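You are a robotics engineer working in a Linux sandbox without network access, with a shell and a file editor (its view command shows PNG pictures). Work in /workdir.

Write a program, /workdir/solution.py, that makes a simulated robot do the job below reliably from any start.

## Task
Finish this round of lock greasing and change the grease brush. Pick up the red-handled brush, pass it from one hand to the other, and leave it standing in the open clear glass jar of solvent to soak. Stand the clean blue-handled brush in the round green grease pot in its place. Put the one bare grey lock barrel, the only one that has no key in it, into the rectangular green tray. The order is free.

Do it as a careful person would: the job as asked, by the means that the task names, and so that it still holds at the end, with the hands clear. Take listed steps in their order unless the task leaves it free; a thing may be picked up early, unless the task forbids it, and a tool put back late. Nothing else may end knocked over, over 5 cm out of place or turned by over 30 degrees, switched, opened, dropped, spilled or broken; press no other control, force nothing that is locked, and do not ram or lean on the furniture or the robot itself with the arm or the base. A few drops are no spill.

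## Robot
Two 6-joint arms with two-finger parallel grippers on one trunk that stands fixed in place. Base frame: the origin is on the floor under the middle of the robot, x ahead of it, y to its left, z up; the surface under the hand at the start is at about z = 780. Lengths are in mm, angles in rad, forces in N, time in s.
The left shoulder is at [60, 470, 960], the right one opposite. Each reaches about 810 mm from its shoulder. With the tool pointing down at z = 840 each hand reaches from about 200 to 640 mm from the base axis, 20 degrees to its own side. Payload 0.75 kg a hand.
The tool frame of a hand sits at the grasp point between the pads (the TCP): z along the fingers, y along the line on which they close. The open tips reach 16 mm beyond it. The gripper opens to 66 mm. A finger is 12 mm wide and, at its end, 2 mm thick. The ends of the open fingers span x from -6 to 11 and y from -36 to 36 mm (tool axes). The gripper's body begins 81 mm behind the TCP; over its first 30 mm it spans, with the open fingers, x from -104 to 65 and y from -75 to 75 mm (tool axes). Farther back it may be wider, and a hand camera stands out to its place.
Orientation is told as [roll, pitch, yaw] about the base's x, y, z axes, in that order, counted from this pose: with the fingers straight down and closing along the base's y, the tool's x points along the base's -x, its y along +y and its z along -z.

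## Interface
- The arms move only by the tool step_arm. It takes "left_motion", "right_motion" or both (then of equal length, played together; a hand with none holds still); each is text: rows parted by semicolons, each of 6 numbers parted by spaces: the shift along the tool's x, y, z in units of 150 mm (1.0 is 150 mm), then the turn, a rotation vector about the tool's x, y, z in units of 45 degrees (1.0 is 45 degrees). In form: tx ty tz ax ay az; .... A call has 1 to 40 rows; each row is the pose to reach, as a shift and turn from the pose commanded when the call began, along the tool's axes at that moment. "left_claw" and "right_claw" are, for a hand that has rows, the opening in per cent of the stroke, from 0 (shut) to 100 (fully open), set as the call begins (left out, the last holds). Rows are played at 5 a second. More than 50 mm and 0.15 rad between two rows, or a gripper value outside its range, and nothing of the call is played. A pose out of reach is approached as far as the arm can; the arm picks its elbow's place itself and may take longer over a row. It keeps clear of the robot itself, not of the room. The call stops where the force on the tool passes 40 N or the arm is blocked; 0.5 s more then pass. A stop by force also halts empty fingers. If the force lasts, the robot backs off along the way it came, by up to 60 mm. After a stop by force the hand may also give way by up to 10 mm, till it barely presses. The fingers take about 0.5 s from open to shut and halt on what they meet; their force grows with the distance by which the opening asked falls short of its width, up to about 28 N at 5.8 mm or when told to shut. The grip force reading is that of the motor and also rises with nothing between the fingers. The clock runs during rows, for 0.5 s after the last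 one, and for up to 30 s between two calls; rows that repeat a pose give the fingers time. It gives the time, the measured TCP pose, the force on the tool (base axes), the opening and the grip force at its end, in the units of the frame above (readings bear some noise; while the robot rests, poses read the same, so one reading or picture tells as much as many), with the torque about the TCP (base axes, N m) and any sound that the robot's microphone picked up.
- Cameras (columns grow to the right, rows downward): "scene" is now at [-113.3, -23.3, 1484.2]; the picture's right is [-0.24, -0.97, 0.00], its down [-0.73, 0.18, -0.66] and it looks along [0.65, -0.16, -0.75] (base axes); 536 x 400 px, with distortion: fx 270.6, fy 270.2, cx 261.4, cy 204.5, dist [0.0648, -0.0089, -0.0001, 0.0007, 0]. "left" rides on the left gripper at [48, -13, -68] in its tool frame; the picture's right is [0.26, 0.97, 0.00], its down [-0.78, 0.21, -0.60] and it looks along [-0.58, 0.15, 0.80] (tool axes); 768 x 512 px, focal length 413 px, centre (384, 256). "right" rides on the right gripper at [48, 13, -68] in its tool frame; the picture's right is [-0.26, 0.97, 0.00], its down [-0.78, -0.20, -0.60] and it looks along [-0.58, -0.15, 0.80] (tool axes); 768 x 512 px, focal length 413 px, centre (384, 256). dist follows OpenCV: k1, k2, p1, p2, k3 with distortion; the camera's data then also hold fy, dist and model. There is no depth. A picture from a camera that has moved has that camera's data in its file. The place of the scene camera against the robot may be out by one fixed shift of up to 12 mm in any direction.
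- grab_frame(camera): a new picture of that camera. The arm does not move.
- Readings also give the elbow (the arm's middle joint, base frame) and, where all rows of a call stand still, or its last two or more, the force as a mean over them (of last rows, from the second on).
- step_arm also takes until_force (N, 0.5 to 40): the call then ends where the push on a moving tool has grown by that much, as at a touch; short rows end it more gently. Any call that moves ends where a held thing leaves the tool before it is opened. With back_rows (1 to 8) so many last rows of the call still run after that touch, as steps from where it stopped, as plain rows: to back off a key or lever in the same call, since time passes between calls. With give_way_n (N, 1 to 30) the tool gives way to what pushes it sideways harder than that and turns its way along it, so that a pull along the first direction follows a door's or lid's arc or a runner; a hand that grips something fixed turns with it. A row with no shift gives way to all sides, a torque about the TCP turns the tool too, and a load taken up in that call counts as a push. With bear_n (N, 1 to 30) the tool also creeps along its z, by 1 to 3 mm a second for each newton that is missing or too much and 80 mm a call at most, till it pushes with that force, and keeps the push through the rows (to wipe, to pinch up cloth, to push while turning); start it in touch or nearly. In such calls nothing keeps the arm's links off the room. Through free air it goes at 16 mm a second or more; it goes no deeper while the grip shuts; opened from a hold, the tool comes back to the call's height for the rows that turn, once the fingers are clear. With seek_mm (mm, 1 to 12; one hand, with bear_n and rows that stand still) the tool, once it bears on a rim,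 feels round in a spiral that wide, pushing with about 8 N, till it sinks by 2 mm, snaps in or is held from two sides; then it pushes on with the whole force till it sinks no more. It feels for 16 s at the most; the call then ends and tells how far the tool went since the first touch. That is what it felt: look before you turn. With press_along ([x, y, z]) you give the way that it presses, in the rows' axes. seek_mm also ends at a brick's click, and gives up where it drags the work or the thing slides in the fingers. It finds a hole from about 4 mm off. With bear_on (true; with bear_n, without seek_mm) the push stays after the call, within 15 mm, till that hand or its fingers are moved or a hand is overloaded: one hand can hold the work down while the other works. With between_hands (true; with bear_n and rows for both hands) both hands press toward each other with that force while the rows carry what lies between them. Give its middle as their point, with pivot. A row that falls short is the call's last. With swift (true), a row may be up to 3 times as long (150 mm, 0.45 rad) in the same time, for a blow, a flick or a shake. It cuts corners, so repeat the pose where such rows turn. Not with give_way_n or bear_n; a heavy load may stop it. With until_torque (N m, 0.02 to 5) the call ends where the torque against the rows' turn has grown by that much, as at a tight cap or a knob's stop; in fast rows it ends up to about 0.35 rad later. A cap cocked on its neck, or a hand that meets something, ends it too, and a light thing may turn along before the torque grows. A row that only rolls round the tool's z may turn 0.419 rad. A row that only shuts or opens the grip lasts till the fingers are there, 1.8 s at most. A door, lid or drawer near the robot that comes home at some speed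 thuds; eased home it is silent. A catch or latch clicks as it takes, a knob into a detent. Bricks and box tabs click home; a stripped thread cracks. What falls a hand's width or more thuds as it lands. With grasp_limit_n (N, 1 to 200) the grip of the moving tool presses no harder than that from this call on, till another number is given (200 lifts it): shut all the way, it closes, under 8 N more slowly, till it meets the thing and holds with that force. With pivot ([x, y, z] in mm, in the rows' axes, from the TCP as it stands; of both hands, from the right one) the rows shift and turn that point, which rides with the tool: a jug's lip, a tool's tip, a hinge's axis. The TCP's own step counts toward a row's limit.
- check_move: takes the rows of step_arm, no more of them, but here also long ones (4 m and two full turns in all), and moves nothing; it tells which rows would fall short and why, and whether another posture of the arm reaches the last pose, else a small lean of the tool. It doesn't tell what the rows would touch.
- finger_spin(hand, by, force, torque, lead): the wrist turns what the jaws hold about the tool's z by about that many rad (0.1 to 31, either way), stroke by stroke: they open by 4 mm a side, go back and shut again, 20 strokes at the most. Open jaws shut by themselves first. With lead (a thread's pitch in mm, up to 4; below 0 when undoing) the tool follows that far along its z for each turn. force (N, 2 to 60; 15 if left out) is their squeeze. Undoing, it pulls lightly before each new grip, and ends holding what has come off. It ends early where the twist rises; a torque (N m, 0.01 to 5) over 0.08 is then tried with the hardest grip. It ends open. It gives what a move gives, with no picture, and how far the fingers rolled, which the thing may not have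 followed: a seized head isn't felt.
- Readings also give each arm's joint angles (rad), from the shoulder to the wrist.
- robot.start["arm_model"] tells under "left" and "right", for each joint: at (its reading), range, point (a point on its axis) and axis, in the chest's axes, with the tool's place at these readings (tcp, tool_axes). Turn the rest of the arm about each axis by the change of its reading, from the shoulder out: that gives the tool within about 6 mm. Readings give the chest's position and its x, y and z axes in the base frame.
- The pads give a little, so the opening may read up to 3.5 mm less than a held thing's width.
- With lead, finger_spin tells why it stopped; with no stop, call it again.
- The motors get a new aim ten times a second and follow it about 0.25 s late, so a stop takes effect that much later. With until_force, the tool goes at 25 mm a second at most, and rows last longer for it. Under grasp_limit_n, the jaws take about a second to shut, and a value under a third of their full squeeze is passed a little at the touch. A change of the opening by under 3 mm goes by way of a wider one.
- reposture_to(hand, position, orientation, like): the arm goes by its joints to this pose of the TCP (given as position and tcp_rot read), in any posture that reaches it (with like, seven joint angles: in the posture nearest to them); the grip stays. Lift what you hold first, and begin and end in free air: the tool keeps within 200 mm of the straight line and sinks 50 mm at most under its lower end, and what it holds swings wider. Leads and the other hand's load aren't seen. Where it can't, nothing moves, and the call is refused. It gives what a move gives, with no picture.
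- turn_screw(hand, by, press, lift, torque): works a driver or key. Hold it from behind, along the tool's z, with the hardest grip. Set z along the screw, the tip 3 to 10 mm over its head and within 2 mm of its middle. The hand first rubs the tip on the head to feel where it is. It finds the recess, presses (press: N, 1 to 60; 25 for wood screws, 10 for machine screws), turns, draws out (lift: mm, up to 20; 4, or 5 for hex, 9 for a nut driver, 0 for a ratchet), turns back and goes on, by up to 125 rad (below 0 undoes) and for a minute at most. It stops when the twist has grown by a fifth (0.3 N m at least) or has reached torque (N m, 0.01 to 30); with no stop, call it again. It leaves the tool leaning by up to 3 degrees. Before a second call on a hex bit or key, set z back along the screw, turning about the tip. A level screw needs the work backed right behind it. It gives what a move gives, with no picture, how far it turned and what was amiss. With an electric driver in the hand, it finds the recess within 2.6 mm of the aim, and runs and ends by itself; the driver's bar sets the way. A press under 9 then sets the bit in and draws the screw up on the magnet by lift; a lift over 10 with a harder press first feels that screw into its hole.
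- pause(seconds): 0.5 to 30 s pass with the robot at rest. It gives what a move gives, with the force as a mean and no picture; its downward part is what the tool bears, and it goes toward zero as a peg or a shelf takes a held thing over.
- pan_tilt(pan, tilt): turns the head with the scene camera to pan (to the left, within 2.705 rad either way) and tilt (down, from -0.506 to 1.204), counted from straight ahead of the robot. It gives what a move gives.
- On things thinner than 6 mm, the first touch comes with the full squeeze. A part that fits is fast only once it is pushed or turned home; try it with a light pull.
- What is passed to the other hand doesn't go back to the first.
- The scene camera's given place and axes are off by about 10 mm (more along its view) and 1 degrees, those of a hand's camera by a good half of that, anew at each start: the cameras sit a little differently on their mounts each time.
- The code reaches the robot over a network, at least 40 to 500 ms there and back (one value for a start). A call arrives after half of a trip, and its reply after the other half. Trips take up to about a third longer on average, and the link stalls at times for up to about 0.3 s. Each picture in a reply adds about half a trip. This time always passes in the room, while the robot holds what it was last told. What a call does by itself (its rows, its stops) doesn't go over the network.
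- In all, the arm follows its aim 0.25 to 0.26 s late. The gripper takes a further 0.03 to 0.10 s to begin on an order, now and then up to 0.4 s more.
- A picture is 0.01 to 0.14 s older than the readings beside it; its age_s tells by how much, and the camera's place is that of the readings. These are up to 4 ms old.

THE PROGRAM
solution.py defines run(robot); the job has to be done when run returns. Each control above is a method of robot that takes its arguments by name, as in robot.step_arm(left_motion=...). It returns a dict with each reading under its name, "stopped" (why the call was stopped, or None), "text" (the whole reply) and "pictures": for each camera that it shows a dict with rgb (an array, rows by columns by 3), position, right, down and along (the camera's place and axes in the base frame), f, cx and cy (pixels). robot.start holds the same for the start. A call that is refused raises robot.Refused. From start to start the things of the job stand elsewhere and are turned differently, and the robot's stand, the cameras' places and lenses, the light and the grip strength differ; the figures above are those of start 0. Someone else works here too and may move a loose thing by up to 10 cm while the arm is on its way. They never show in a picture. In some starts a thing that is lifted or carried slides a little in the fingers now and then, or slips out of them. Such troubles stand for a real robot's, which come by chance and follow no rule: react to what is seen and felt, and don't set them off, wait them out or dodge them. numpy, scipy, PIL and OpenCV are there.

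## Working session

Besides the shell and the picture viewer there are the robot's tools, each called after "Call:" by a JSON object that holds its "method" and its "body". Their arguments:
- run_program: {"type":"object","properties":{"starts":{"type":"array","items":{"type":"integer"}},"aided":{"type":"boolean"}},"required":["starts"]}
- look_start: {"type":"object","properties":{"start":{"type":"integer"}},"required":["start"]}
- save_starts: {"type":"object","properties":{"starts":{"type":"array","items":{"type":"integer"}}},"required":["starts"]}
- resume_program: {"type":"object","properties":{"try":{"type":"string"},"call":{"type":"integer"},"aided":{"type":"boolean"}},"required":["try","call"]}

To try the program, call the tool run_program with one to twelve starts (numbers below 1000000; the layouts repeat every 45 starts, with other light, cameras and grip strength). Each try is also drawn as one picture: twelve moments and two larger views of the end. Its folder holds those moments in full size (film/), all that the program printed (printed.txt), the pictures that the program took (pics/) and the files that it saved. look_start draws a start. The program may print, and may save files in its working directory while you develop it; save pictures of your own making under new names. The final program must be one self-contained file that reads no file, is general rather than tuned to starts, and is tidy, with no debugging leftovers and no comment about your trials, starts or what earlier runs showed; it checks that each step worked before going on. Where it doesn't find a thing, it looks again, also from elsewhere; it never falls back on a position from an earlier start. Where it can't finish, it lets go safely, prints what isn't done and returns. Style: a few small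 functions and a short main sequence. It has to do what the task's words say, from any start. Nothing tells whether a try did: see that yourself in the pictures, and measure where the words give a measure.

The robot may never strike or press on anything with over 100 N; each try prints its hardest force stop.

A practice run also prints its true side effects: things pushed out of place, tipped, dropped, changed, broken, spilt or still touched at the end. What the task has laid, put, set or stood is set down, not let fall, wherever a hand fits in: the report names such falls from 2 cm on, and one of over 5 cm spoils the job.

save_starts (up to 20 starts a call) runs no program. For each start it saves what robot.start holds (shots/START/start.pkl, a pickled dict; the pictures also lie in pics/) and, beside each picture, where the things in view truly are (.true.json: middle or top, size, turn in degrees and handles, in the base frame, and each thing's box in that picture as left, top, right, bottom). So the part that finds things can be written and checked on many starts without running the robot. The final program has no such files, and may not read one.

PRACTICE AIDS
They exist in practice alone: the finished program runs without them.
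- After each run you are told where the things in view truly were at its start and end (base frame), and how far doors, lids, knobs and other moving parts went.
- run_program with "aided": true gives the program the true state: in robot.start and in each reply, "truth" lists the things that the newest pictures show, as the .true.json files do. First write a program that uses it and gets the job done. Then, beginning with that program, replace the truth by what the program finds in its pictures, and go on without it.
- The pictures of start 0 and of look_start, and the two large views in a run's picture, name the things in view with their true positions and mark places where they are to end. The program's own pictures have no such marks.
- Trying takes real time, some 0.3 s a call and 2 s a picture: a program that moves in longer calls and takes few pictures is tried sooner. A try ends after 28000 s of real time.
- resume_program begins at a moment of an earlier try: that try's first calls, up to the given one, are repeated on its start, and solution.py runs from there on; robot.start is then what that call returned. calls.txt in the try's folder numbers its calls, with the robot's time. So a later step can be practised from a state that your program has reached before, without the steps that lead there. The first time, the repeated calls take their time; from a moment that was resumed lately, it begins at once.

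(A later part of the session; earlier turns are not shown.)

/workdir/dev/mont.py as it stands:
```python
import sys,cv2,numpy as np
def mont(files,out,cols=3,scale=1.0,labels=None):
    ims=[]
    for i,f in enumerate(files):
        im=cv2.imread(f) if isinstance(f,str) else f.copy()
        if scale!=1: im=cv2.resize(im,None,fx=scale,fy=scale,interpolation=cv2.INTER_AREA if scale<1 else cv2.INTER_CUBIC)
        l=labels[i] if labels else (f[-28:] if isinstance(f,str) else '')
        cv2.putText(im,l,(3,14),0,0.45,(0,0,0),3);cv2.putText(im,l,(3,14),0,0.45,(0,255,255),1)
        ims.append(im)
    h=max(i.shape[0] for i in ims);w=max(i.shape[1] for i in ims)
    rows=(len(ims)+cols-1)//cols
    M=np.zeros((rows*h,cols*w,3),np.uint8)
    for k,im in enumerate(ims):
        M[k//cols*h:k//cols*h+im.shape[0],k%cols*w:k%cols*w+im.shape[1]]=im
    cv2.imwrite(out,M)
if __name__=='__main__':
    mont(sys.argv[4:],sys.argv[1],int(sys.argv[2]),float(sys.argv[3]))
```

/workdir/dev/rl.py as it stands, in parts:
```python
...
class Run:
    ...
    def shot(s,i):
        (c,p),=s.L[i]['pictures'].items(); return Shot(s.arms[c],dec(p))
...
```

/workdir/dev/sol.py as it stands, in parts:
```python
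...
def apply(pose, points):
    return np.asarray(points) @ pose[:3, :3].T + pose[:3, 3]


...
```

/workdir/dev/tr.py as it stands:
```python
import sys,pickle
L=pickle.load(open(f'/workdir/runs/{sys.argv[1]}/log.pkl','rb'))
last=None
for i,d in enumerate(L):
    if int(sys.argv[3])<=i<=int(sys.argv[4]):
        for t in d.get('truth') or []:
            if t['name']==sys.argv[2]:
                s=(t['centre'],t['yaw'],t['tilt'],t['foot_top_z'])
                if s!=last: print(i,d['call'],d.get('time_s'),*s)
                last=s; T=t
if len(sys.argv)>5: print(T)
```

Call:
{"method": "run_program", "body": {"starts": [32,33,34,35,36,37,39,40,41,42,43,44], "aided": true}}

```text
start 32: the program ran to its end; ended at 350 s after 180 calls; force stops 0; side effects: none; picture: runs/020_start32/film.png
truly, at the start (base frame, mm): grease brush middle [356.0, -162.0, 784.0], turned 89.0 degrees; wash jar middle [500.0, 163.0, 821.0], turned -104.0 degrees; clean brush middle [410.0, -179.0, 784.0], turned -89.0 degrees; grease pot middle [559.0, -259.0, 814.0], turned 1.0 degrees; lock barrel middle [566.0, -136.0, 786.0], turned 112.0 degrees; parts tray middle [660.0, -100.0, 797.0], turned 79.0 degrees; sample key middle [610.0, 240.0, 855.0], turned 90.0 degrees; test lock middle [610.0, 246.0, 832.0], turned to 0.0 degrees (shut 0.0, open 90.0)
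truly, at the end (base frame, mm): grease brush middle [543.0, 163.0, 891.0], turned -179.0 degrees; wash jar middle [500.0, 163.0, 821.0], turned -104.0 degrees; clean brush middle [623.0, -274.0, 878.0], turned 174.0 degrees; grease pot middle [558.0, -262.0, 814.0], turned 2.0 degrees; lock barrel middle [661.0, -111.0, 790.0], turned 78.0 degrees; parts tray middle [659.0, -102.0, 797.0], turned 80.0 degrees; zero key middle [554.0, -514.0, 830.0], slid to -0.0 (shut 0.0, open 6.0); count key middle [554.0, -543.0, 830.0], slid to -0.0 (shut 0.0, open 6.0)
truly, parts that move: test lock turns from 0 (shut) to 90 (open) degrees: 0 at the start, 0 to 0 on the way, 0 at the end; spare key turns from -30 (shut) to 150 (open) degrees: -0 at the start, -0 to -0 on the way, -0 at the end; grease pump slides from 0 (shut) to 22 (open) mm: -0 at the start, -0 to -0 on the way, -0 at the end; zero key slides from 0 (shut) to 6 (open) mm: -0 at the start, -0 to -0 on the way, -0 at the end; count key slides from 0 (shut) to 6 (open) mm: -0 at the start, -0 to -0 on the way, -0 at the end

start 33: the program ran to its end; ended at 409 s after 217 calls; force stops 0; side effects: none; picture: runs/020_start33/film.png
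truly, at the start (base frame, mm): grease brush middle [296.0, -137.0, 784.0], turned 97.0 degrees; wash jar middle [460.0, 76.0, 821.0], turned -120.0 degrees; clean brush middle [456.0, -128.0, 784.0], turned -96.0 degrees; grease pot middle [501.0, -328.0, 814.0], turned -87.0 degrees; lock barrel middle [566.0, -136.0, 786.0], turned 112.0 degrees; parts tray middle [638.0, 65.0, 797.0], turned 29.0 degrees; lock set middle [695.0, -286.0, 789.0], turned 150.0 degrees; count key middle [554.0, -543.0, 830.0], slid to -0.0 (shut 0.0, open 6.0); sample key middle [610.0, 240.0, 855.0], turned 90.0 degrees; test lock middle [610.0, 246.0, 832.0], turned to 0.0 degrees (shut 0.0, open 90.0); key pair middle [744.0, -348.0, 809.0], turned 79.0 degrees
truly, at the end (base frame, mm): grease brush middle [503.0, 75.0, 889.0], turned -180.0 degrees; wash jar middle [460.0, 76.0, 821.0], turned -120.0 degrees; clean brush middle [564.0, -332.0, 873.0], turned -172.0 degrees; grease pot middle [501.0, -328.0, 814.0], turned -87.0 degrees; lock barrel middle [638.0, 39.0, 790.0], turned -133.0 degrees; parts tray middle [636.0, 66.0, 797.0], turned 29.0 degrees; zero key middle [554.0, -514.0, 830.0], slid to -0.0 (shut 0.0, open 6.0); count key middle [554.0, -543.0, 830.0], slid to -0.0 (shut 0.0, open 6.0)
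truly, parts that move: count key slides from 0 (shut) to 6 (open) mm: -0 at the start, -0 to -0 on the way, -0 at the end; test lock turns from 0 (shut) to 90 (open) degrees: 0 at the start, 0 to 0 on the way, 0 at the end; grease pump slides from 0 (shut) to 22 (open) mm: -0 at the start, -0 to -0 on the way, -0 at the end; spare key turns from -30 (shut) to 150 (open) degrees: -0 at the start, -0 to -0 on the way, -0 at the end; zero key slides from 0 (shut) to 6 (open) mm: -0 at the start, -0 to -0 on the way, -0 at the end

start 34: the program ran to its end; ended at 402 s after 210 calls; force stops 0; side effects: none; picture: runs/020_start34/film.png
truly, at the start (base frame, mm): grease brush middle [340.0, -57.0, 784.0], turned -79.0 degrees; wash jar middle [463.0, 256.0, 821.0], turned -176.0 degrees; clean brush middle [422.0, -120.0, 784.0], turned -91.0 degrees; grease pot middle [510.0, -273.0, 814.0], turned 3.0 degrees; lock barrel middle [566.0, -136.0, 786.0], turned 112.0 degrees; parts tray middle [591.0, 20.0, 797.0], turned -59.0 degrees; sample key middle [610.0, 240.0, 855.0], turned 90.0 degrees; test lock middle [610.0, 246.0, 832.0], turned to 0.0 degrees (shut 0.0, open 90.0)
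truly, at the end (base frame, mm): grease brush middle [505.0, 247.0, 891.0], turned 174.0 degrees; wash jar middle [463.0, 256.0, 821.0], turned -176.0 degrees; clean brush middle [568.0, -277.0, 873.0], turned 177.0 degrees; grease pot middle [505.0, -275.0, 814.0], turned 5.0 degrees; lock barrel middle [586.0, 38.0, 790.0], turned 140.0 degrees; parts tray middle [589.0, 21.0, 797.0], turned -59.0 degrees; zero key middle [554.0, -514.0, 830.0], slid to -0.0 (shut 0.0, open 6.0); count key middle [554.0, -543.0, 830.0], slid to -0.0 (shut 0.0, open 6.0)
truly, parts that move: test lock turns from 0 (shut) to 90 (open) degrees: 0 at the start, 0 to 0 on the way, 0 at the end; grease pump slides from 0 (shut) to 22 (open) mm: -0 at the start, -0 to -0 on the way, -0 at the end; zero key slides from 0 (shut) to 6 (open) mm: -0 at the start, -0 to -0 on the way, -0 at the end; count key slides from 0 (shut) to 6 (open) mm: -0 at the start, -0 to -0 on the way, -0 at the end; spare key turns from -30 (shut) to 150 (open) degrees: -0 at the start, -0 to -0 on the way, -0 at the end

start 35: the program ran to its end; ended at 535 s after 244 calls; force stops 1, the hardest at 40 N; side effects: none; picture: runs/020_start35/film.png
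truly, at the start (base frame, mm): grease brush middle [422.0, -180.0, 784.0], turned -76.0 degrees; wash jar middle [383.0, 168.0, 821.0], turned -25.0 degrees; clean brush middle [333.0, -177.0, 784.0], turned 82.0 degrees; grease pot middle [575.0, -259.0, 814.0], turned -86.0 degrees; lock barrel middle [566.0, -86.0, 786.0], turned 112.0 degrees; parts tray middle [621.0, 34.0, 797.0], turned -150.0 degrees; zero key middle [554.0, -464.0, 830.0], slid to -0.0 (shut 0.0, open 6.0); sample key middle [610.0, 290.0, 855.0], turned 90.0 degrees
truly, at the end (base frame, mm): grease brush middle [427.0, 169.0, 890.0], turned -179.0 degrees; wash jar middle [383.0, 168.0, 821.0], turned -25.0 degrees; clean brush middle [637.0, -258.0, 871.0], turned -177.0 degrees; grease pot middle [575.0, -259.0, 814.0], turned -86.0 degrees; lock barrel middle [613.0, 8.0, 790.0], turned -42.0 degrees; parts tray middle [621.0, 35.0, 797.0], turned -150.0 degrees; zero key middle [554.0, -464.0, 830.0], slid to -0.0 (shut 0.0, open 6.0); count key middle [554.0, -493.0, 830.0], slid to -0.0 (shut 0.0, open 6.0); sample key middle [610.0, 290.0, 855.0], turned 90.0 degrees
truly, parts that move: zero key slides from 0 (shut) to 6 (open) mm: -0 at the start, -0 to -0 on the way, -0 at the end; test lock turns from 0 (shut) to 90 (open) degrees: 0 at the start, 0 to 0 on the way, 0 at the end; spare key turns from -30 (shut) to 150 (open) degrees: -0 at the start, -0 to -0 on the way, -0 at the end; grease pump slides from 0 (shut) to 22 (open) mm: -0 at the start, -0 to -0 on the way, -0 at the end; count key slides from 0 (shut) to 6 (open) mm: -0 at the start, -0 to -0 on the way, -0 at the end

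start 36: the program ran to its end; ended at 347 s after 182 calls; force stops 0; side effects: none; picture: runs/020_start36/film.png
truly, at the start (base frame, mm): grease brush middle [389.0, -106.0, 784.0], turned -97.0 degrees; wash jar middle [385.0, 159.0, 821.0], turned 47.0 degrees; clean brush middle [480.0, -141.0, 784.0], turned -87.0 degrees; grease pot middle [552.0, -241.0, 814.0], turned 4.0 degrees; lock barrel middle [566.0, -136.0, 786.0], turned 112.0 degrees; parts tray middle [612.0, -26.0, 797.0], turned 100.0 degrees; zero key middle [554.0, -514.0, 830.0], slid to -0.0 (shut 0.0, open 6.0); count key middle [554.0, -543.0, 830.0], slid to -0.0 (shut 0.0, open 6.0); lock set middle [695.0, -286.0, 789.0], turned 150.0 degrees; key pair middle [744.0, -348.0, 809.0], turned 79.0 degrees; lock set middle [647.0, -502.0, 786.0], turned -95.0 degrees; lock set middle [750.0, -401.0, 812.0], turned -51.0 degrees; lock set middle [737.0, -386.0, 794.0], turned -80.0 degrees; lock set middle [754.0, -328.0, 799.0], turned 4.0 degrees; key pair middle [774.0, -344.0, 803.0], turned 29.0 degrees; sample key middle [610.0, 240.0, 855.0], turned 90.0 degrees
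truly, at the end (base frame, mm): grease brush middle [428.0, 160.0, 891.0], turned -180.0 degrees; wash jar middle [385.0, 159.0, 821.0], turned 47.0 degrees; clean brush middle [515.0, -184.0, 874.0], turned -84.0 degrees; grease pot middle [536.0, -243.0, 814.0], turned -4.0 degrees; lock barrel middle [634.0, -57.0, 790.0], turned 77.0 degrees; parts tray middle [607.0, -27.0, 797.0], turned 101.0 degrees; zero key middle [554.0, -514.0, 830.0], slid to -0.0 (shut 0.0, open 6.0); count key middle [554.0, -543.0, 830.0], slid to -0.0 (shut 0.0, open 6.0); grease pump middle [657.0, 550.0, 976.0], slid to -0.0 (shut 0.0, open 22.0)
truly, parts that move: zero key slides from 0 (shut) to 6 (open) mm: -0 at the start, -0 to -0 on the way, -0 at the end; count key slides from 0 (shut) to 6 (open) mm: -0 at the start, -0 to -0 on the way, -0 at the end; grease pump slides from 0 (shut) to 22 (open) mm: -0 at the start, -0 to -0 on the way, -0 at the end; test lock turns from 0 (shut) to 90 (open) degrees: 0 at the start, 0 to 0 on the way, 0 at the end; spare key turns from -30 (shut) to 150 (open) degrees: -0 at the start, -0 to -0 on the way, -0 at the end

start 37: the program ran to its end; ended at 336 s after 181 calls; force stops 0; side effects: none; picture: runs/020_start37/film.png
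truly, at the start (base frame, mm): grease brush middle [342.0, -105.0, 784.0], turned -114.0 degrees; wash jar middle [403.0, 199.0, 821.0], turned 112.0 degrees; clean brush middle [439.0, -146.0, 784.0], turned 85.0 degrees; grease pot middle [560.0, -150.0, 814.0], turned 70.0 degrees; lock barrel middle [566.0, -36.0, 786.0], turned 112.0 degrees; parts tray middle [644.0, 153.0, 797.0], turned -82.0 degrees; lock set middle [695.0, -186.0, 789.0], turned 150.0 degrees
truly, at the end (base frame, mm): grease brush middle [446.0, 197.0, 891.0], turned 180.0 degrees; wash jar middle [403.0, 199.0, 821.0], turned 112.0 degrees; clean brush middle [622.0, -153.0, 870.0], turned -178.0 degrees; grease pot middle [560.0, -150.0, 814.0], turned 70.0 degrees; lock barrel middle [663.0, 163.0, 790.0], turned 110.0 degrees; parts tray middle [643.0, 154.0, 797.0], turned -82.0 degrees; zero key middle [554.0, -414.0, 830.0], slid to -0.0 (shut 0.0, open 6.0); count key middle [554.0, -443.0, 830.0], slid to -0.0 (shut 0.0, open 6.0); desk lamp middle [415.0, -701.0, 1008.0], turned 145.0 degrees; sample key middle [610.0, 340.0, 855.0], turned 90.0 degrees
truly, parts that move: test lock turns from 0 (shut) to 90 (open) degrees: 0 at the start, 0 to 0 on the way, 0 at the end; spare key turns from -30 (shut) to 150 (open) degrees: -0 at the start, -0 to -0 on the way, -0 at the end; zero key slides from 0 (shut) to 6 (open) mm: -0 at the start, -0 to -0 on the way, -0 at the end; count key slides from 0 (shut) to 6 (open) mm: -0 at the start, -0 to -0 on the way, -0 at the end

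start 39: the program ran to its end; ended at 338 s after 182 calls; force stops 0; side effects: none; picture: runs/020_start39/film.png
truly, at the start (base frame, mm): grease brush middle [368.0, -140.0, 784.0], turned 103.0 degrees; wash jar middle [585.0, 108.0, 821.0], turned 110.0 degrees; clean brush middle [434.0, -126.0, 784.0], turned -89.0 degrees; grease pot middle [527.0, -284.0, 814.0], turned -98.0 degrees; lock barrel middle [566.0, -136.0, 786.0], turned 112.0 degrees; parts tray middle [551.0, -26.0, 797.0], turned 19.0 degrees; sample key middle [610.0, 240.0, 855.0], turned 90.0 degrees; lock set middle [695.0, -286.0, 789.0], turned 150.0 degrees; zero key middle [554.0, -514.0, 830.0], slid to -0.0 (shut 0.0, open 6.0); test lock middle [610.0, 246.0, 832.0], turned to 0.0 degrees (shut 0.0, open 90.0)
truly, at the end (base frame, mm): grease brush middle [629.0, 106.0, 891.0], turned -180.0 degrees; wash jar middle [585.0, 108.0, 821.0], turned 110.0 degrees; clean brush middle [589.0, -294.0, 872.0], turned 178.0 degrees; grease pot middle [528.0, -283.0, 814.0], turned -99.0 degrees; parts tray middle [550.0, -27.0, 797.0], turned 19.0 degrees; zero key middle [554.0, -514.0, 830.0], slid to -0.0 (shut 0.0, open 6.0); count key middle [554.0, -543.0, 830.0], slid to -0.0 (shut 0.0, open 6.0); grease pump middle [657.0, 550.0, 976.0], slid to -0.0 (shut 0.0, open 22.0)
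truly, parts that move: zero key slides from 0 (shut) to 6 (open) mm: -0 at the start, -0 to -0 on the way, -0 at the end; test lock turns from 0 (shut) to 90 (open) degrees: 0 at the start, 0 to 0 on the way, 0 at the end; grease pump slides from 0 (shut) to 22 (open) mm: -0 at the start, -0 to -0 on the way, -0 at the end; spare key turns from -30 (shut) to 150 (open) degrees: -0 at the start, -0 to -0 on the way, -0 at the end; count key slides from 0 (shut) to 6 (open) mm: -0 at the start, -0 to -0 on the way, -0 at the end

start 40: the program ran to its end; ended at 339 s after 132 calls; force stops 0; side effects: none; picture: runs/020_start40/film.png
truly, at the start (base frame, mm): grease brush middle [429.0, -3.0, 784.0], turned 180.0 degrees; wash jar middle [459.0, 270.0, 821.0], turned -11.0 degrees; clean brush middle [490.0, -159.0, 784.0], turned 90.0 degrees; grease pot middle [596.0, -171.0, 814.0], turned -3.0 degrees; lock barrel middle [616.0, -86.0, 786.0], turned 112.0 degrees; parts tray middle [625.0, 104.0, 797.0], turned -55.0 degrees; sample key middle [660.0, 290.0, 855.0], turned 90.0 degrees; test lock middle [660.0, 296.0, 832.0], turned to 0.0 degrees (shut 0.0, open 90.0)
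truly, at the end (base frame, mm): grease brush middle [429.0, -3.0, 784.0], turned 180.0 degrees; wash jar middle [459.0, 270.0, 821.0], turned -11.0 degrees; clean brush middle [490.0, -159.0, 784.0], turned 90.0 degrees; grease pot middle [596.0, -171.0, 814.0], turned -3.0 degrees; lock barrel middle [616.0, -86.0, 786.0], turned 112.0 degrees; parts tray middle [625.0, 104.0, 797.0], turned -55.0 degrees; zero key middle [604.0, -464.0, 830.0], slid to -0.0 (shut 0.0, open 6.0); count key middle [604.0, -493.0, 830.0], slid to -0.0 (shut 0.0, open 6.0)
truly, parts that move: test lock turns from 0 (shut) to 90 (open) degrees: 0 at the start, 0 to 0 on the way, 0 at the end; spare key turns from -30 (shut) to 150 (open) degrees: -0 at the start, -0 to -0 on the way, -0 at the end; grease pump slides from 0 (shut) to 22 (open) mm: -0 at the start, -0 to -0 on the way, -0 at the end; zero key slides from 0 (shut) to 6 (open) mm: -0 at the start, -0 to -0 on the way, -0 at the end; count key slides from 0 (shut) to 6 (open) mm: -0 at the start, -0 to -0 on the way, -0 at the end
Looking again: the left hand has no reach or room for its next step.
Looking again: the left hand has no reach or room for its next step.
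Looking again: the left hand has no reach or room for its next step.
Looking again: the left hand has no reach or room for its next step.

start 41: the program ran to its end; ended at 322 s after 176 calls; force stops 0; side effects: none; picture: runs/020_start41/film.png
truly, at the start (base frame, mm): grease brush middle [369.0, -19.0, 784.0], turned -66.0 degrees; wash jar middle [501.0, 165.0, 821.0], turned 164.0 degrees; clean brush middle [474.0, -214.0, 784.0], turned 87.0 degrees; grease pot middle [611.0, -264.0, 814.0], turned -14.0 degrees; lock barrel middle [616.0, -136.0, 786.0], turned 112.0 degrees; parts tray middle [609.0, -15.0, 797.0], turned -35.0 degrees
truly, at the end (base frame, mm): grease brush middle [542.0, 151.0, 891.0], turned 163.0 degrees; wash jar middle [501.0, 165.0, 821.0], turned 164.0 degrees; clean brush middle [652.0, -275.0, 878.0], turned 176.0 degrees; grease pot middle [588.0, -265.0, 814.0], turned -14.0 degrees; lock barrel middle [614.0, -10.0, 790.0], turned 39.0 degrees; parts tray middle [609.0, -15.0, 797.0], turned -35.0 degrees
truly, parts that move: test lock turns from 0 (shut) to 90 (open) degrees: 0 at the start, 0 to 0 on the way, 0 at the end; spare key turns from -30 (shut) to 150 (open) degrees: -0 at the start, -0 to -0 on the way, -0 at the end; grease pump slides from 0 (shut) to 22 (open) mm: -0 at the start, -0 to -0 on the way, -0 at the end; zero key slides from 0 (shut) to 6 (open) mm: -0 at the start, -0 to -0 on the way, -0 at the end; count key slides from 0 (shut) to 6 (open) mm: -0 at the start, -0 to -0 on the way, -0 at the end

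start 42: the program ran to its end; ended at 328 s after 175 calls; force stops 0; side effects: none; picture: runs/020_start42/film.png
truly, at the start (base frame, mm): grease brush middle [349.0, -242.0, 784.0], turned -65.0 degrees; wash jar middle [579.0, 78.0, 821.0], turned 177.0 degrees; clean brush middle [441.0, -226.0, 784.0], turned -93.0 degrees; grease pot middle [542.0, -287.0, 814.0], turned 71.0 degrees; lock barrel middle [566.0, -186.0, 786.0], turned 112.0 degrees; parts tray middle [563.0, -75.0, 797.0], turned -91.0 degrees; lock set middle [695.0, -336.0, 789.0], turned 150.0 degrees; sample key middle [610.0, 190.0, 855.0], turned 90.0 degrees; key pair middle [744.0, -398.0, 809.0], turned 79.0 degrees; test lock middle [610.0, 196.0, 832.0], turned to 0.0 degrees (shut 0.0, open 90.0); lock set middle [754.0, -378.0, 799.0], turned 4.0 degrees; lock set middle [647.0, -552.0, 786.0], turned -95.0 degrees; lock set middle [737.0, -436.0, 794.0], turned -80.0 degrees; lock set middle [750.0, -451.0, 812.0], turned -51.0 degrees; key pair middle [774.0, -394.0, 803.0], turned 29.0 degrees
truly, at the end (base frame, mm): grease brush middle [623.0, 78.0, 890.0], turned -179.0 degrees; wash jar middle [579.0, 78.0, 821.0], turned 177.0 degrees; clean brush middle [603.0, -283.0, 870.0], turned -178.0 degrees; grease pot middle [542.0, -287.0, 814.0], turned 71.0 degrees; lock barrel middle [567.0, -80.0, 790.0], turned 175.0 degrees; parts tray middle [562.0, -77.0, 797.0], turned -91.0 degrees; zero key middle [554.0, -564.0, 830.0], slid to -0.0 (shut 0.0, open 6.0); grease pump middle [657.0, 500.0, 976.0], slid to -0.0 (shut 0.0, open 22.0); count key middle [554.0, -593.0, 830.0], slid to -0.0 (shut 0.0, open 6.0)
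truly, parts that move: test lock turns from 0 (shut) to 90 (open) degrees: 0 at the start, 0 to 0 on the way, 0 at the end; grease pump slides from 0 (shut) to 22 (open) mm: -0 at the start, -0 to -0 on the way, -0 at the end; spare key turns from -30 (shut) to 150 (open) degrees: -0 at the start, -0 to -0 on the way, -0 at the end; zero key slides from 0 (shut) to 6 (open) mm: -0 at the start, -0 to -0 on the way, -0 at the end; count key slides from 0 (shut) to 6 (open) mm: -0 at the start, -0 to -0 on the way, -0 at the end

start 43: the program ran to its end; ended at 343 s after 174 calls; force stops 0; side effects: none; picture: runs/020_start43/film.png
truly, at the start (base frame, mm): grease brush middle [380.0, -75.0, 784.0], turned -101.0 degrees; wash jar middle [504.0, 189.0, 821.0], turned -43.0 degrees; clean brush middle [429.0, -238.0, 784.0], turned -174.0 degrees; grease pot middle [619.0, -241.0, 814.0], turned 0.0 degrees; lock barrel middle [616.0, -135.0, 786.0], turned 112.0 degrees; parts tray middle [600.0, -14.0, 797.0], turned -159.0 degrees
truly, at the end (base frame, mm): grease brush middle [543.0, 172.0, 891.0], turned 162.0 degrees; wash jar middle [504.0, 189.0, 821.0], turned -43.0 degrees; clean brush middle [676.0, -255.0, 872.0], turned 168.0 degrees; grease pot middle [614.0, -242.0, 814.0], turned 3.0 degrees; lock barrel middle [590.0, -19.0, 790.0], turned 126.0 degrees; parts tray middle [600.0, -15.0, 797.0], turned -159.0 degrees
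truly, parts that move: test lock turns from 0 (shut) to 90 (open) degrees: 0 at the start, 0 to 0 on the way, 0 at the end; spare key turns from -30 (shut) to 150 (open) degrees: -0 at the start, -0 to -0 on the way, -0 at the end; grease pump slides from 0 (shut) to 22 (open) mm: -0 at the start, -0 to -0 on the way, -0 at the end; zero key slides from 0 (shut) to 6 (open) mm: -0 at the start, -0 to -0 on the way, -0 at the end; count key slides from 0 (shut) to 6 (open) mm: -0 at the start, -0 to -0 on the way, -0 at the end

start 44: the program ran to its end; ended at 403 s after 211 calls; force stops 0; side effects: none; picture: runs/020_start44/film.png
truly, at the start (base frame, mm): grease brush middle [294.0, -138.0, 784.0], turned 91.0 degrees; wash jar middle [416.0, 175.0, 821.0], turned 37.0 degrees; clean brush middle [337.0, -182.0, 784.0], turned 92.0 degrees; grease pot middle [479.0, -246.0, 814.0], turned -20.0 degrees; lock barrel middle [566.0, -136.0, 786.0], turned 112.0 degrees; parts tray middle [555.0, 91.0, 797.0], turned -76.0 degrees; sample key middle [610.0, 240.0, 855.0], turned 90.0 degrees; test lock middle [610.0, 246.0, 832.0], turned to 0.0 degrees (shut 0.0, open 90.0)
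truly, at the end (base frame, mm): grease brush middle [459.0, 174.0, 891.0], turned 180.0 degrees; wash jar middle [416.0, 175.0, 821.0], turned 37.0 degrees; clean brush middle [507.0, -243.0, 878.0], turned -179.0 degrees; grease pot middle [442.0, -245.0, 814.0], turned -21.0 degrees; lock barrel middle [556.0, 112.0, 790.0], turned -174.0 degrees; parts tray middle [553.0, 94.0, 797.0], turned -76.0 degrees; zero key middle [554.0, -514.0, 830.0], slid to -0.0 (shut 0.0, open 6.0); count key middle [554.0, -543.0, 830.0], slid to -0.0 (shut 0.0, open 6.0); grease pump middle [657.0, 550.0, 976.0], slid to -0.0 (shut 0.0, open 22.0)
truly, parts that move: test lock turns from 0 (shut) to 90 (open) degrees: 0 at the start, 0 to 0 on the way, 0 at the end; grease pump slides from 0 (shut) to 22 (open) mm: -0 at the start, -0 to -0 on the way, -0 at the end; spare key turns from -30 (shut) to 150 (open) degrees: -0 at the start, -0 to -0 on the way, -0 at the end; zero key slides from 0 (shut) to 6 (open) mm: -0 at the start, -0 to -0 on the way, -0 at the end; count key slides from 0 (shut) to 6 (open) mm: -0 at the start, -0 to -0 on the way, -0 at the end
```

```bash
cd /workdir/runs; grep -h "== differ" 020*/out.txt | sort | uniq -c; grep -n "differ\|stopped in" 020_start35/out.txt | cut -c1-120; for n in 44 41 36; do echo "#$n"; awk '/== stand_in right pot/{p=1} p' 020_start$n/out.txt | cut -c1-190 | head -32; done
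```

```text
      1 == differ False 11
      1 == differ False 5
     20 == differ False 7
      3 == differ False 9
      1 == differ True 13
80:== differ False 9
119:92 l t204.5 n3  [594.   22.2 867.1] low68.7 lag [0. 0. 0.] 0.0 F [-25.  19.   2.] w 18.3 stopped in row 2 (left hand
132:== differ False 11
219:== differ True 13
#44
== stand_in right pot
  choose right standings -18.6 [ 562.5 -243.   904.9] x[-7.1  0.  -7.1] z[ 7.1  0.  -7.1] 66 0.0s
180 r t352.6 n17  [ 589.8 -245.9 1013.8] low216.4 lag [-3.8 -2.9 -2.2] 1.0 F [-16.  -8.  -3.] w 5.4    ([569.0, -251.0, 985.0], 178.0, 44, [891.0, 1079.0])
  choose left viewpoints -41.3 [ 439.    11.4 1059.6] x[-2.2  8.4 -5. ] z[ 1.3 -4.8 -8.7] 66 0.0s
181 l t358.2 n24 o66 [ 440.6   15.7 1064.6] low266.3 lag [1.5 4.2 5.1] 0.5 F [-14.  15.  -7.] w 65.8    
182 l t359.1 n1 o66 [ 441.3   15.2 1065. ] low266.8 lag [2.2 3.7 5.5] 0.4 F [-11.  11.  -4.] w 65.8    
183 PIC left
  find pot 1 0.95 (array([ 488., -244.,  780.]), 0, 0) true ([479.0, -246.0, 814.0], -20.0, 0, [780.0, 848.0]) 0.0s
  hold [158.9  -0.   13.6] x[10.  -0.   0.1] z[-0.1  0.  10. ]
  choose right standings -23.3 [ 561.5 -244.   905.5] x[-7.2  0.  -7. ] z[ 7.  -0.  -7.2] 66 0.0s
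184 r t361.3 n2  [ 590.7 -246.3 1014.8] low217.3 lag [-1.9 -2.2 -2. ] 0.8 F [-15.  -8.  -5.] w 5.4    ([570.0, -251.0, 986.0], 179.0, 44, [893.0, 1079.0])
185 r t362.4 n2  [ 593.3 -245.8  993.9] low196.5 lag [ 0.7 -1.8  7.2] 1.1 F [4. 1. 6.] w 5.4    ([572.0, -250.0, 965.0], 178.0, 44, [871.0, 1058.0])
186 r t363.8 n3  [ 592.  -245.8  980.8] low183.3 lag [-0.1 -2.4  5.9] 1.1 F [3. 3. 7.] w 5.4    ([571.0, -250.0, 952.0], 178.0, 44, [858.0, 1046.0])
187 r t365.1 n3  [ 594.1 -243.6  970.1] low172.7 lag [ 1.4 -1.4  5.7] 1.1 F [2. 1. 7.] w 5.4    ([573.0, -248.0, 941.0], 178.0, 44, [847.0, 1034.0])
188 r t366.4 n3  [ 592.4 -243.7  958.2] low160.8 lag [ 1.4 -1.1  5.4] 0.9 F [3. 2. 6.] w 5.4    ([571.0, -249.0, 929.0], 179.0, 44, [836.0, 1022.0])
189 r t367.8 n3  [ 584.3 -244.9  949.7] low152.3 lag [  0.8  -2.4 -15.4] 1.8 F [17. 10. -1.] w 5.4    ([563.0, -250.0, 921.0], 179.0, 44, [828.0, 1014.0])
190 r t369.1 n3  [ 575.9 -243.8  943.6] low146.2 lag [ -0.3  -2.5 -13.9] 1.8 F [17. 11. -2.] w 5.4    ([555.0, -248.0, 915.0], 179.0, 44, [821.0, 1008.0])
191 r t370.4 n3  [ 569.4 -243.1  937.4] low140.1 lag [ -0.3  -2.  -13.5] 1.5 F [17.  9. -3.] w 5.4    ([549.0, -248.0, 908.0], 179.0, 45, [814.0, 1003.0])
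192 r t372.0 n4  [ 563.7 -244.   930.7] low133.3 lag [  1.6  -2.2 -11.1] 1.1 F [16.  9. -2.] w 5.4    ([543.0, -248.0, 902.0], 179.0, 45, [807.0, 996.0])
193 PIC left
  find pot 1 0.95 (array([ 479., -243.,  780.]), 0, 0) true ([471.0, -245.0, 814.0], -21.0, 0, [780.0, 848.0]) 0.0s
  hold [161.4  -0.   12.5] x[10.  -0.   0.1] z[-0.1  0.  10. ]
194 r t374.3 n3  [ 557.9 -243.4  924.1] low126.7 lag [ 1.3 -1.7  4.8] 1.0 F [5. 2. 6.] w 5.4    ([537.0, -248.0, 895.0], 179.0, 45, [800.0, 989.0])
195 r t375.6 n3  [ 556.  -241.8  918.8] low121.4 lag [ 3.3 -0.5  8.2] 1.4 F [5. 2. 7.] w 5.4    ([535.0, -246.0, 890.0], 179.0, 45, [795.0, 984.0])
196 r t377.0 n3  [ 555.7 -241.7  915.5] low118.2 lag [ 5.1  0.8 16.2] 1.9 F [5. 2. 9.] w 5.4    ([534.0, -246.0, 887.0], 179.0, 42, [797.0, 977.0])
197 r t377.9 n1  [ 552.6 -241.1  910.7] low113.3 lag [1.9 1.4 3.1] 0.9 F [5. 2. 1.] w 5.4    ([530.0, -246.0, 884.0], -180.0, 38, [800.0, 967.0])
198 r t379.6 n3 o11 [ 552.8 -241.2  910.8] low113.5 lag [2.1 1.3 3.3] 1.1 F [1. 1. 1.] w 11.6    ([507.0, -243.0, 878.0], -179.0, 46, [782.0, 975.0])
199 r t381.3 n3 o66 [ 552.1 -241.   910.1] low112.6 lag [1.4 1.5 2.6] 0.8 F [-0. -1. -0.] w 65.9    
200 r t382.8 n4  [ 544.5 -241.9  920. ] low122.6 lag [  2.3   0.2 -12.4] 1.0 F [14.  8. -6.] w 65.9    
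201 r t384.3 n4  [ 532.2 -241.5  930.4] low132.9 lag [  1.3   0.1 -10.9] 0.9 F [15.  8. -4.] w 65.9    
202 r t385.7 n3  [ 523.9 -242.1  939.8] low142.4 lag [  1.2  -0.6 -11.2] 0.9 F [15.  9. -5.] w 65.9    
203 r t387.0 n3  [ 491.6 -242.2  964.6] low166.9 lag [ 2.5 -0.5 -9.8] 0.9 F [13.  9. -2.] w 65.9    
#41
== stand_in right pot
  choose right standings -17.3 [ 688.4 -264.1  904.4] x[-7.1  0.  -7.1] z[ 6.1  5.  -6.1] 66 0.0s
148 r t277.6 n24  [ 707.7 -255.9 1007.7] low210.8 lag [-3.2  1.  -0.9] 0.9 F [-26.  -6.  -3.] w 5.1    ([690.0, -256.0, 980.0], 174.0, 51, [890.0, 1071.0])
149 r t278.6 n2  [ 716.1 -263.2 1014.7] low218.0 lag [-3.3  0.7 -0.7] 0.9 F [-26.  -4.  -4.] w 5.1    ([700.0, -265.0, 986.0], 178.0, 53, [889.0, 1083.0])
  choose left viewpoints -37.2 [ 432.2   39.1 1108.3] x[-4.3  7.5 -5. ] z[ 2.5 -4.3 -8.7] 66 0.0s
150 l t283.8 n23 o66 [ 430.6   42.8 1109.4] low311.2 lag [-1.6  3.6  1. ] 0.7 F [-17.  19. -12.] w 66.1    
151 PIC left
  find pot 1 0.93 (array([ 615., -260.,  780.]), 0, 0) true ([611.0, -264.0, 814.0], -14.0, 0, [780.0, 848.0]) 0.0s
  hold [160.2   0.   17.2] x[10.   0.   0.3] z[-0.3 -0.  10. ]
  choose right standings -25.4 [ 690.2 -266.   906. ] x[-7.3 -0.2 -6.9] z[ 5.9  5.  -6.3] 66 0.0s
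152 r t285.8 n3  [ 719.  -264.9 1017.1] low220.3 lag [-2.3  1.2  0. ] 0.6 F [-31.  -6.  -7.] w 5.1    ([702.0, -267.0, 989.0], 179.0, 52, [894.0, 1084.0])
153 r t286.7 n2  [ 720.6 -265.7  993. ] low196.1 lag [-0.5  0.3  5.9] 0.5 F [4. 2. 6.] w 5.1    ([704.0, -268.0, 965.0], 179.0, 52, [869.0, 1060.0])
154 r t288.1 n3  [ 721.4 -265.4  979.1] low182.2 lag [0.1 0.7 3.3] 0.2 F [6. 2. 6.] w 5.1    ([705.0, -268.0, 950.0], 180.0, 52, [855.0, 1046.0])
155 r t289.2 n3  [ 721.8 -266.4  973. ] low176.1 lag [  1.5   0.3 -17.2] 2.0 F [24.  4.  2.] w 5.1    ([705.0, -268.0, 945.0], 179.0, 52, [849.0, 1040.0])
156 r t290.6 n4  [ 721.2 -266.9  953.3] low156.4 lag [ 1.2 -0.1  4.9] 0.7 F [5. 1. 5.] w 5.1    ([702.0, -270.0, 924.0], 178.0, 54, [826.0, 1023.0])
157 r t291.9 n4  [ 710.5 -267.5  938.8] low141.8 lag [  0.4  -1.4 -26. ] 2.5 F [30.  6. -3.] w 5.1    ([691.0, -271.0, 910.0], 179.0, 53, [813.0, 1008.0])
158 r t293.1 n3  [ 700.6 -265.7  934.9] low138.0 lag [  0.5  -0.6 -25.8] 2.5 F [27.  4. -3.] w 5.1    ([682.0, -268.0, 906.0], 178.0, 54, [808.0, 1004.0])
159 r t294.4 n4  [ 690.2 -266.5  929.8] low133.0 lag [  0.2  -0.8 -21.6] 2.0 F [26.  4. -3.] w 5.1    ([671.0, -269.0, 901.0], 178.0, 54, [802.0, 1000.0])
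160 PIC left
  find pot 1 0.89 (array([ 605., -261.,  780.]), 0, 0) true ([600.0, -263.0, 814.0], -15.0, 0, [780.0, 848.0]) 0.0s
  hold [162.1   0.   18.6] x[10.  -0.   0.6] z[-0.6  0.  10. ]
161 r t296.4 n3  [ 686.7 -264.9  924.4] low127.5 lag [1.3 0.6 7.8] 0.9 F [ 1. -0.  5.] w 5.1    ([667.0, -268.0, 896.0], 178.0, 54, [798.0, 993.0])
162 r t297.6 n3  [ 684.4 -264.8  918.4] low121.5 lag [ 2.3  1.5 12.3] 1.4 F [8. 1. 8.] w 5.1    ([665.0, -268.0, 890.0], 179.0, 53, [793.0, 987.0])
163 r t298.9 n4  [ 683.7 -265.   904.2] low107.2 lag [ 2.6  1.9 10.6] 1.3 F [4. 1. 6.] w 5.1    ([663.0, -269.0, 877.0], -179.0, 48, [786.0, 968.0])
164 r t300.3 n3 o11 [ 682.4 -265.5  898.5] low100.3 lag [1.3 1.3 4.9] 0.5 F [-4. -1.  4.] w 11.3    ([652.0, -275.0, 878.0], 176.0, 46, [782.0, 975.0])
165 r t302.0 n3 o66 [ 682.2 -264.9  898.3] low90.4 lag [1.1 1.9 4.7] 0.6 F [-0.  0.  5.] w 66.2    
166 r t303.4 n4  [ 674.  -269.9  901.3] low93.5 lag [ -1.5   3.3 -22.8] 2.0 F [23.  5. -5.] w 66.2    
167 r t304.7 n4  [ 667.6 -279.5  917.6] low109.6 lag [ -0.7   2.1 -20.9] 1.8 F [21.  5. -5.] w 66.2    
168 r t305.9 n3  [ 659.3 -284.8  925.7] low117.8 lag [ -1.1   2.4 -19.6] 1.6 F [21.  4. -4.] w 66.2    
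169 r t306.8 n2  [ 633.  -307.6  940.8] low132.4 lag [  0.6   2.4 -17.1] 1.7 F [20.  4. -5.] w 66.2    
170 PIC left
171 PIC right
#36
== stand_in right pot
  choose right standings -24.1 [ 620.2 -227.1  903.8] x[-6.6 -2.4 -7.1] z[ 4.   6.8 -6.1] 66 0.0s
152 r t299.3 n23  [ 647.  -215.6 1021.5] low224.8 lag [-2.5  0.9  6.7] 0.6 F [-2. -0.  3.] w 5.3    ([636.0, -209.0, 992.0], -160.0, 53, [894.0, 1091.0])
  choose left viewpoints -49.0 [ 436.   -11.2 1065.9] x[-4.3  7.5 -5. ] z[ 2.5 -4.3 -8.7] 66 0.0s
153 l t304.7 n24 o66 [ 436.4   10.9 1075.6] low277.1 lag [-1.4  3.8  3.1] 0.4 F [-18.  21. -10.] w 66.0    
154 l t305.7 n2 o66 [ 434.3   -8.4 1068.5] low270.3 lag [-1.7  2.8  2.6] 0.3 F [-18.  24. -11.] w 66.0    
155 PIC left
  find pot 1 0.97 (array([ 552., -247.,  780.]), 0, 0) true ([552.0, -241.0, 814.0], 4.0, 0, [780.0, 848.0]) 0.0s
  hold [159.1  -0.   16.6] x[10. -0.  0.] z[-0.  0. 10.]
  choose right standings -26.6 [ 621.9 -230.3  907.7] x[-6.6 -2.4 -7.1] z[ 4.   6.8 -6.1] 66 0.0s
156 r t307.7 n2  [ 647.9 -217.8 1021.4] low224.7 lag [-3.1  1.8  2.7] 0.3 F [-24.  -4.  -5.] w 5.3    ([637.0, -211.0, 992.0], -160.0, 53, [894.0, 1090.0])
157 r t308.7 n2  [ 651.5 -218.5  997. ] low200.3 lag [0.2 1.3 8.5] 0.7 F [2. 1. 6.] w 5.3    ([641.0, -212.0, 968.0], -160.0, 53, [869.0, 1066.0])
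158 r t310.3 n4  [ 650.3 -218.8  984.7] low188.0 lag [-0.5  1.4  8.3] 0.9 F [4. 1. 5.] w 5.3    ([640.0, -213.0, 955.0], -160.0, 53, [857.0, 1054.0])
159 r t311.9 n4  [ 651.5 -220.   971.2] low174.4 lag [-0.   0.9  6.8] 0.6 F [ 0. -2.  4.] w 5.3    ([641.0, -214.0, 942.0], -160.0, 52, [845.0, 1039.0])
160 r t313.1 n3  [ 651.5 -219.6  962.1] low165.4 lag [0.5 1.1 8.2] 0.7 F [ 3. -1.  7.] w 5.3    ([641.0, -214.0, 933.0], -160.0, 53, [835.0, 1031.0])
161 r t314.3 n3  [ 643.3 -221.4  948.4] low151.6 lag [  0.3   2.2 -22.1] 2.3 F [25.  6. -3.] w 5.3    ([632.0, -215.0, 919.0], -161.0, 53, [822.0, 1016.0])
162 r t315.5 n3  [ 636.7 -224.8  945.2] low148.5 lag [  0.2   2.4 -21.4] 2.2 F [24.  4. -3.] w 5.3    ([626.0, -219.0, 916.0], -160.0, 53, [818.0, 1014.0])
163 r t317.0 n4  [ 629.9 -228.4  937.9] low141.2 lag [  0.4   1.7 -19.4] 2.1 F [24.  5. -4.] w 5.3    ([619.0, -222.0, 908.0], -160.0, 53, [811.0, 1006.0])
164 r t318.4 n4  [ 622.9 -231.9  930.6] low133.9 lag [  1.1   0.  -16.1] 1.6 F [22.  3. -5.] w 5.3    ([612.0, -226.0, 901.0], -160.0, 53, [803.0, 999.0])
165 PIC left
  find pot 1 0.95 (array([ 544., -249.,  780.]), 0, 0) true ([544.0, -242.0, 814.0], 1.0, 0, [780.0, 848.0]) 0.0s
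  hold [158.1  -0.   14.7] x[10. -0.  0.] z[-0.  0. 10.]
166 r t320.6 n3  [ 618.1 -232.2  921.7] low125.0 lag [ 1.4 -0.6  5.4] 0.7 F [3. 0. 4.] w 5.3    ([608.0, -227.0, 893.0], -160.0, 53, [794.0, 991.0])
167 r t321.8 n3  [ 614.6 -231.8  917. ] low120.3 lag [ 1.9 -1.1  8.7] 1.0 F [ 4. -1.  6.] w 5.3    ([604.0, -226.0, 888.0], -160.0, 53, [790.0, 986.0])
168 r t323.0 n3  [ 614.2 -229.4  907.6] low110.9 lag [ 2.2  0.8 10.6] 1.1 F [ 3. -1.  6.] w 5.3    ([603.0, -224.0, 879.0], -160.0, 52, [782.0, 975.0])
169 r t324.4 n3 o11 [ 613.2 -229.9  903.5] low105.6 lag [1.2 0.4 6.4] 0.5 F [-6. -2.  4.] w 11.2    ([599.0, -225.0, 878.0], -160.0, 49, [781.0, 975.0])
170 r t325.9 n3 o66 [ 613.  -229.8  903.1] low95.4 lag [1.  0.5 6. ] 0.5 F [-2. -1.  3.] w 65.9    
171 r t327.3 n4  [ 607.9 -237.3  910.4] low102.7 lag [ -0.1   1.5 -17.7] 1.6 F [19.  5. -6.] w 65.9    
172 r t328.8 n4  [ 602.4 -247.3  919.7] low112.0 lag [  0.4   2.  -17.1] 1.5 F [19.  4. -7.] w 65.9    
173 r t330.2 n4  [ 597.6 -257.1  928.3] low120.8 lag [  1.2   2.  -16.2] 1.4 F [20.  4. -6.] w 65.9    
174 r t331.1 n2  [ 579.3 -288.4  944.7] low136.5 lag [  2.5   2.3 -14.2] 1.3 F [18.  3. -4.] w 65.9    
175 PIC left
```

```bash
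cd /workdir/dev; python3 tr.py 020_start44 'grease pot' 186 204 | cut -c1-120;  python3 tr.py 020_start41 'grease pot' 155 166 | cut -c1-120; python3 tr.py 020_start36 'grease pot' 160 175 | cut -c1-120; python3 tr.py 020_start36 'clean brush' 168 182 | cut -c1-120; python3 - <<'EOF'
from rl import *
ims=[];lab=[]
for n,ids,c in (('020_start44',(183,193,204,205),(470,-245)),('020_start41',(151,160,170,171),(600,-264))):
    R=Run(n)
    for i in ids:
        sh=R.shot(i); p=apply(inv(sh.camera),[*c,830])@sh.lens.T; u,v=np.clip((p[:2]/p[2]).astype(int),0,[767,511]); w=80 if sh.arm.name=='left' else 130
        im=np.pad(sh.rgb,((w,w),(w,w),(0,0)))[v:v+2*w,u:u+2*w]; ims.append(cv2.resize(im[...,::-1],(340,340),interpolation=cv2.INTER_CUBIC)); lab.append(f'{n} {i}')
mont(ims,'/workdir/pics/m1.png',4,1,lab)
EOF
```

```text
186 step_arm 363.8 [479.0, -246.0, 814.0] -20.0 0 [780.0, 848.0]
192 step_arm 372.0 [471.0, -245.0, 814.0] -21.0 0 [780.0, 848.0]
194 step_arm 374.3 [462.0, -244.0, 814.0] -22.0 0 [780.0, 848.0]
195 step_arm 375.6 [457.0, -244.0, 814.0] -22.0 0 [780.0, 848.0]
196 step_arm 377.0 [453.0, -244.0, 815.0] -22.0 3 [779.0, 852.0]
197 step_arm 377.9 [444.0, -246.0, 818.0] -20.0 7 [778.0, 857.0]
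198 step_arm 379.6 [442.0, -245.0, 814.0] -21.0 0 [780.0, 848.0]
155 step_arm 289.2 [611.0, -264.0, 814.0] -14.0 0 [780.0, 848.0]
159 step_arm 294.4 [600.0, -263.0, 814.0] -15.0 0 [780.0, 848.0]
161 step_arm 296.4 [593.0, -263.0, 814.0] -16.0 0 [780.0, 848.0]
162 step_arm 297.6 [588.0, -264.0, 814.0] -15.0 0 [780.0, 848.0]
163 step_arm 298.9 [591.0, -265.0, 817.0] -14.0 5 [778.0, 856.0]
164 step_arm 300.3 [588.0, -265.0, 814.0] -14.0 0 [780.0, 848.0]
160 step_arm 313.1 [552.0, -241.0, 814.0] 4.0 0 [780.0, 848.0]
164 step_arm 318.4 [545.0, -242.0, 814.0] 1.0 0 [780.0, 848.0]
165 grab_frame None [544.0, -242.0, 814.0] 1.0 0 [780.0, 848.0]
166 step_arm 320.6 [540.0, -243.0, 814.0] -2.0 0 [780.0, 848.0]
167 step_arm 321.8 [537.0, -242.0, 814.0] -4.0 0 [780.0, 848.0]
168 step_arm 323.0 [538.0, -242.0, 815.0] -5.0 2 [779.0, 851.0]
169 step_arm 324.4 [537.0, -242.0, 814.0] -5.0 0 [780.0, 848.0]
170 step_arm 325.9 [536.0, -243.0, 814.0] -4.0 0 [780.0, 848.0]
168 step_arm 323.0 [603.0, -224.0, 879.0] -160.0 52 [782.0, 975.0]
169 step_arm 324.4 [599.0, -225.0, 878.0] -160.0 49 [781.0, 975.0]
170 step_arm 325.9 [515.0, -184.0, 874.0] -84.0 52 [781.0, 968.0]
```

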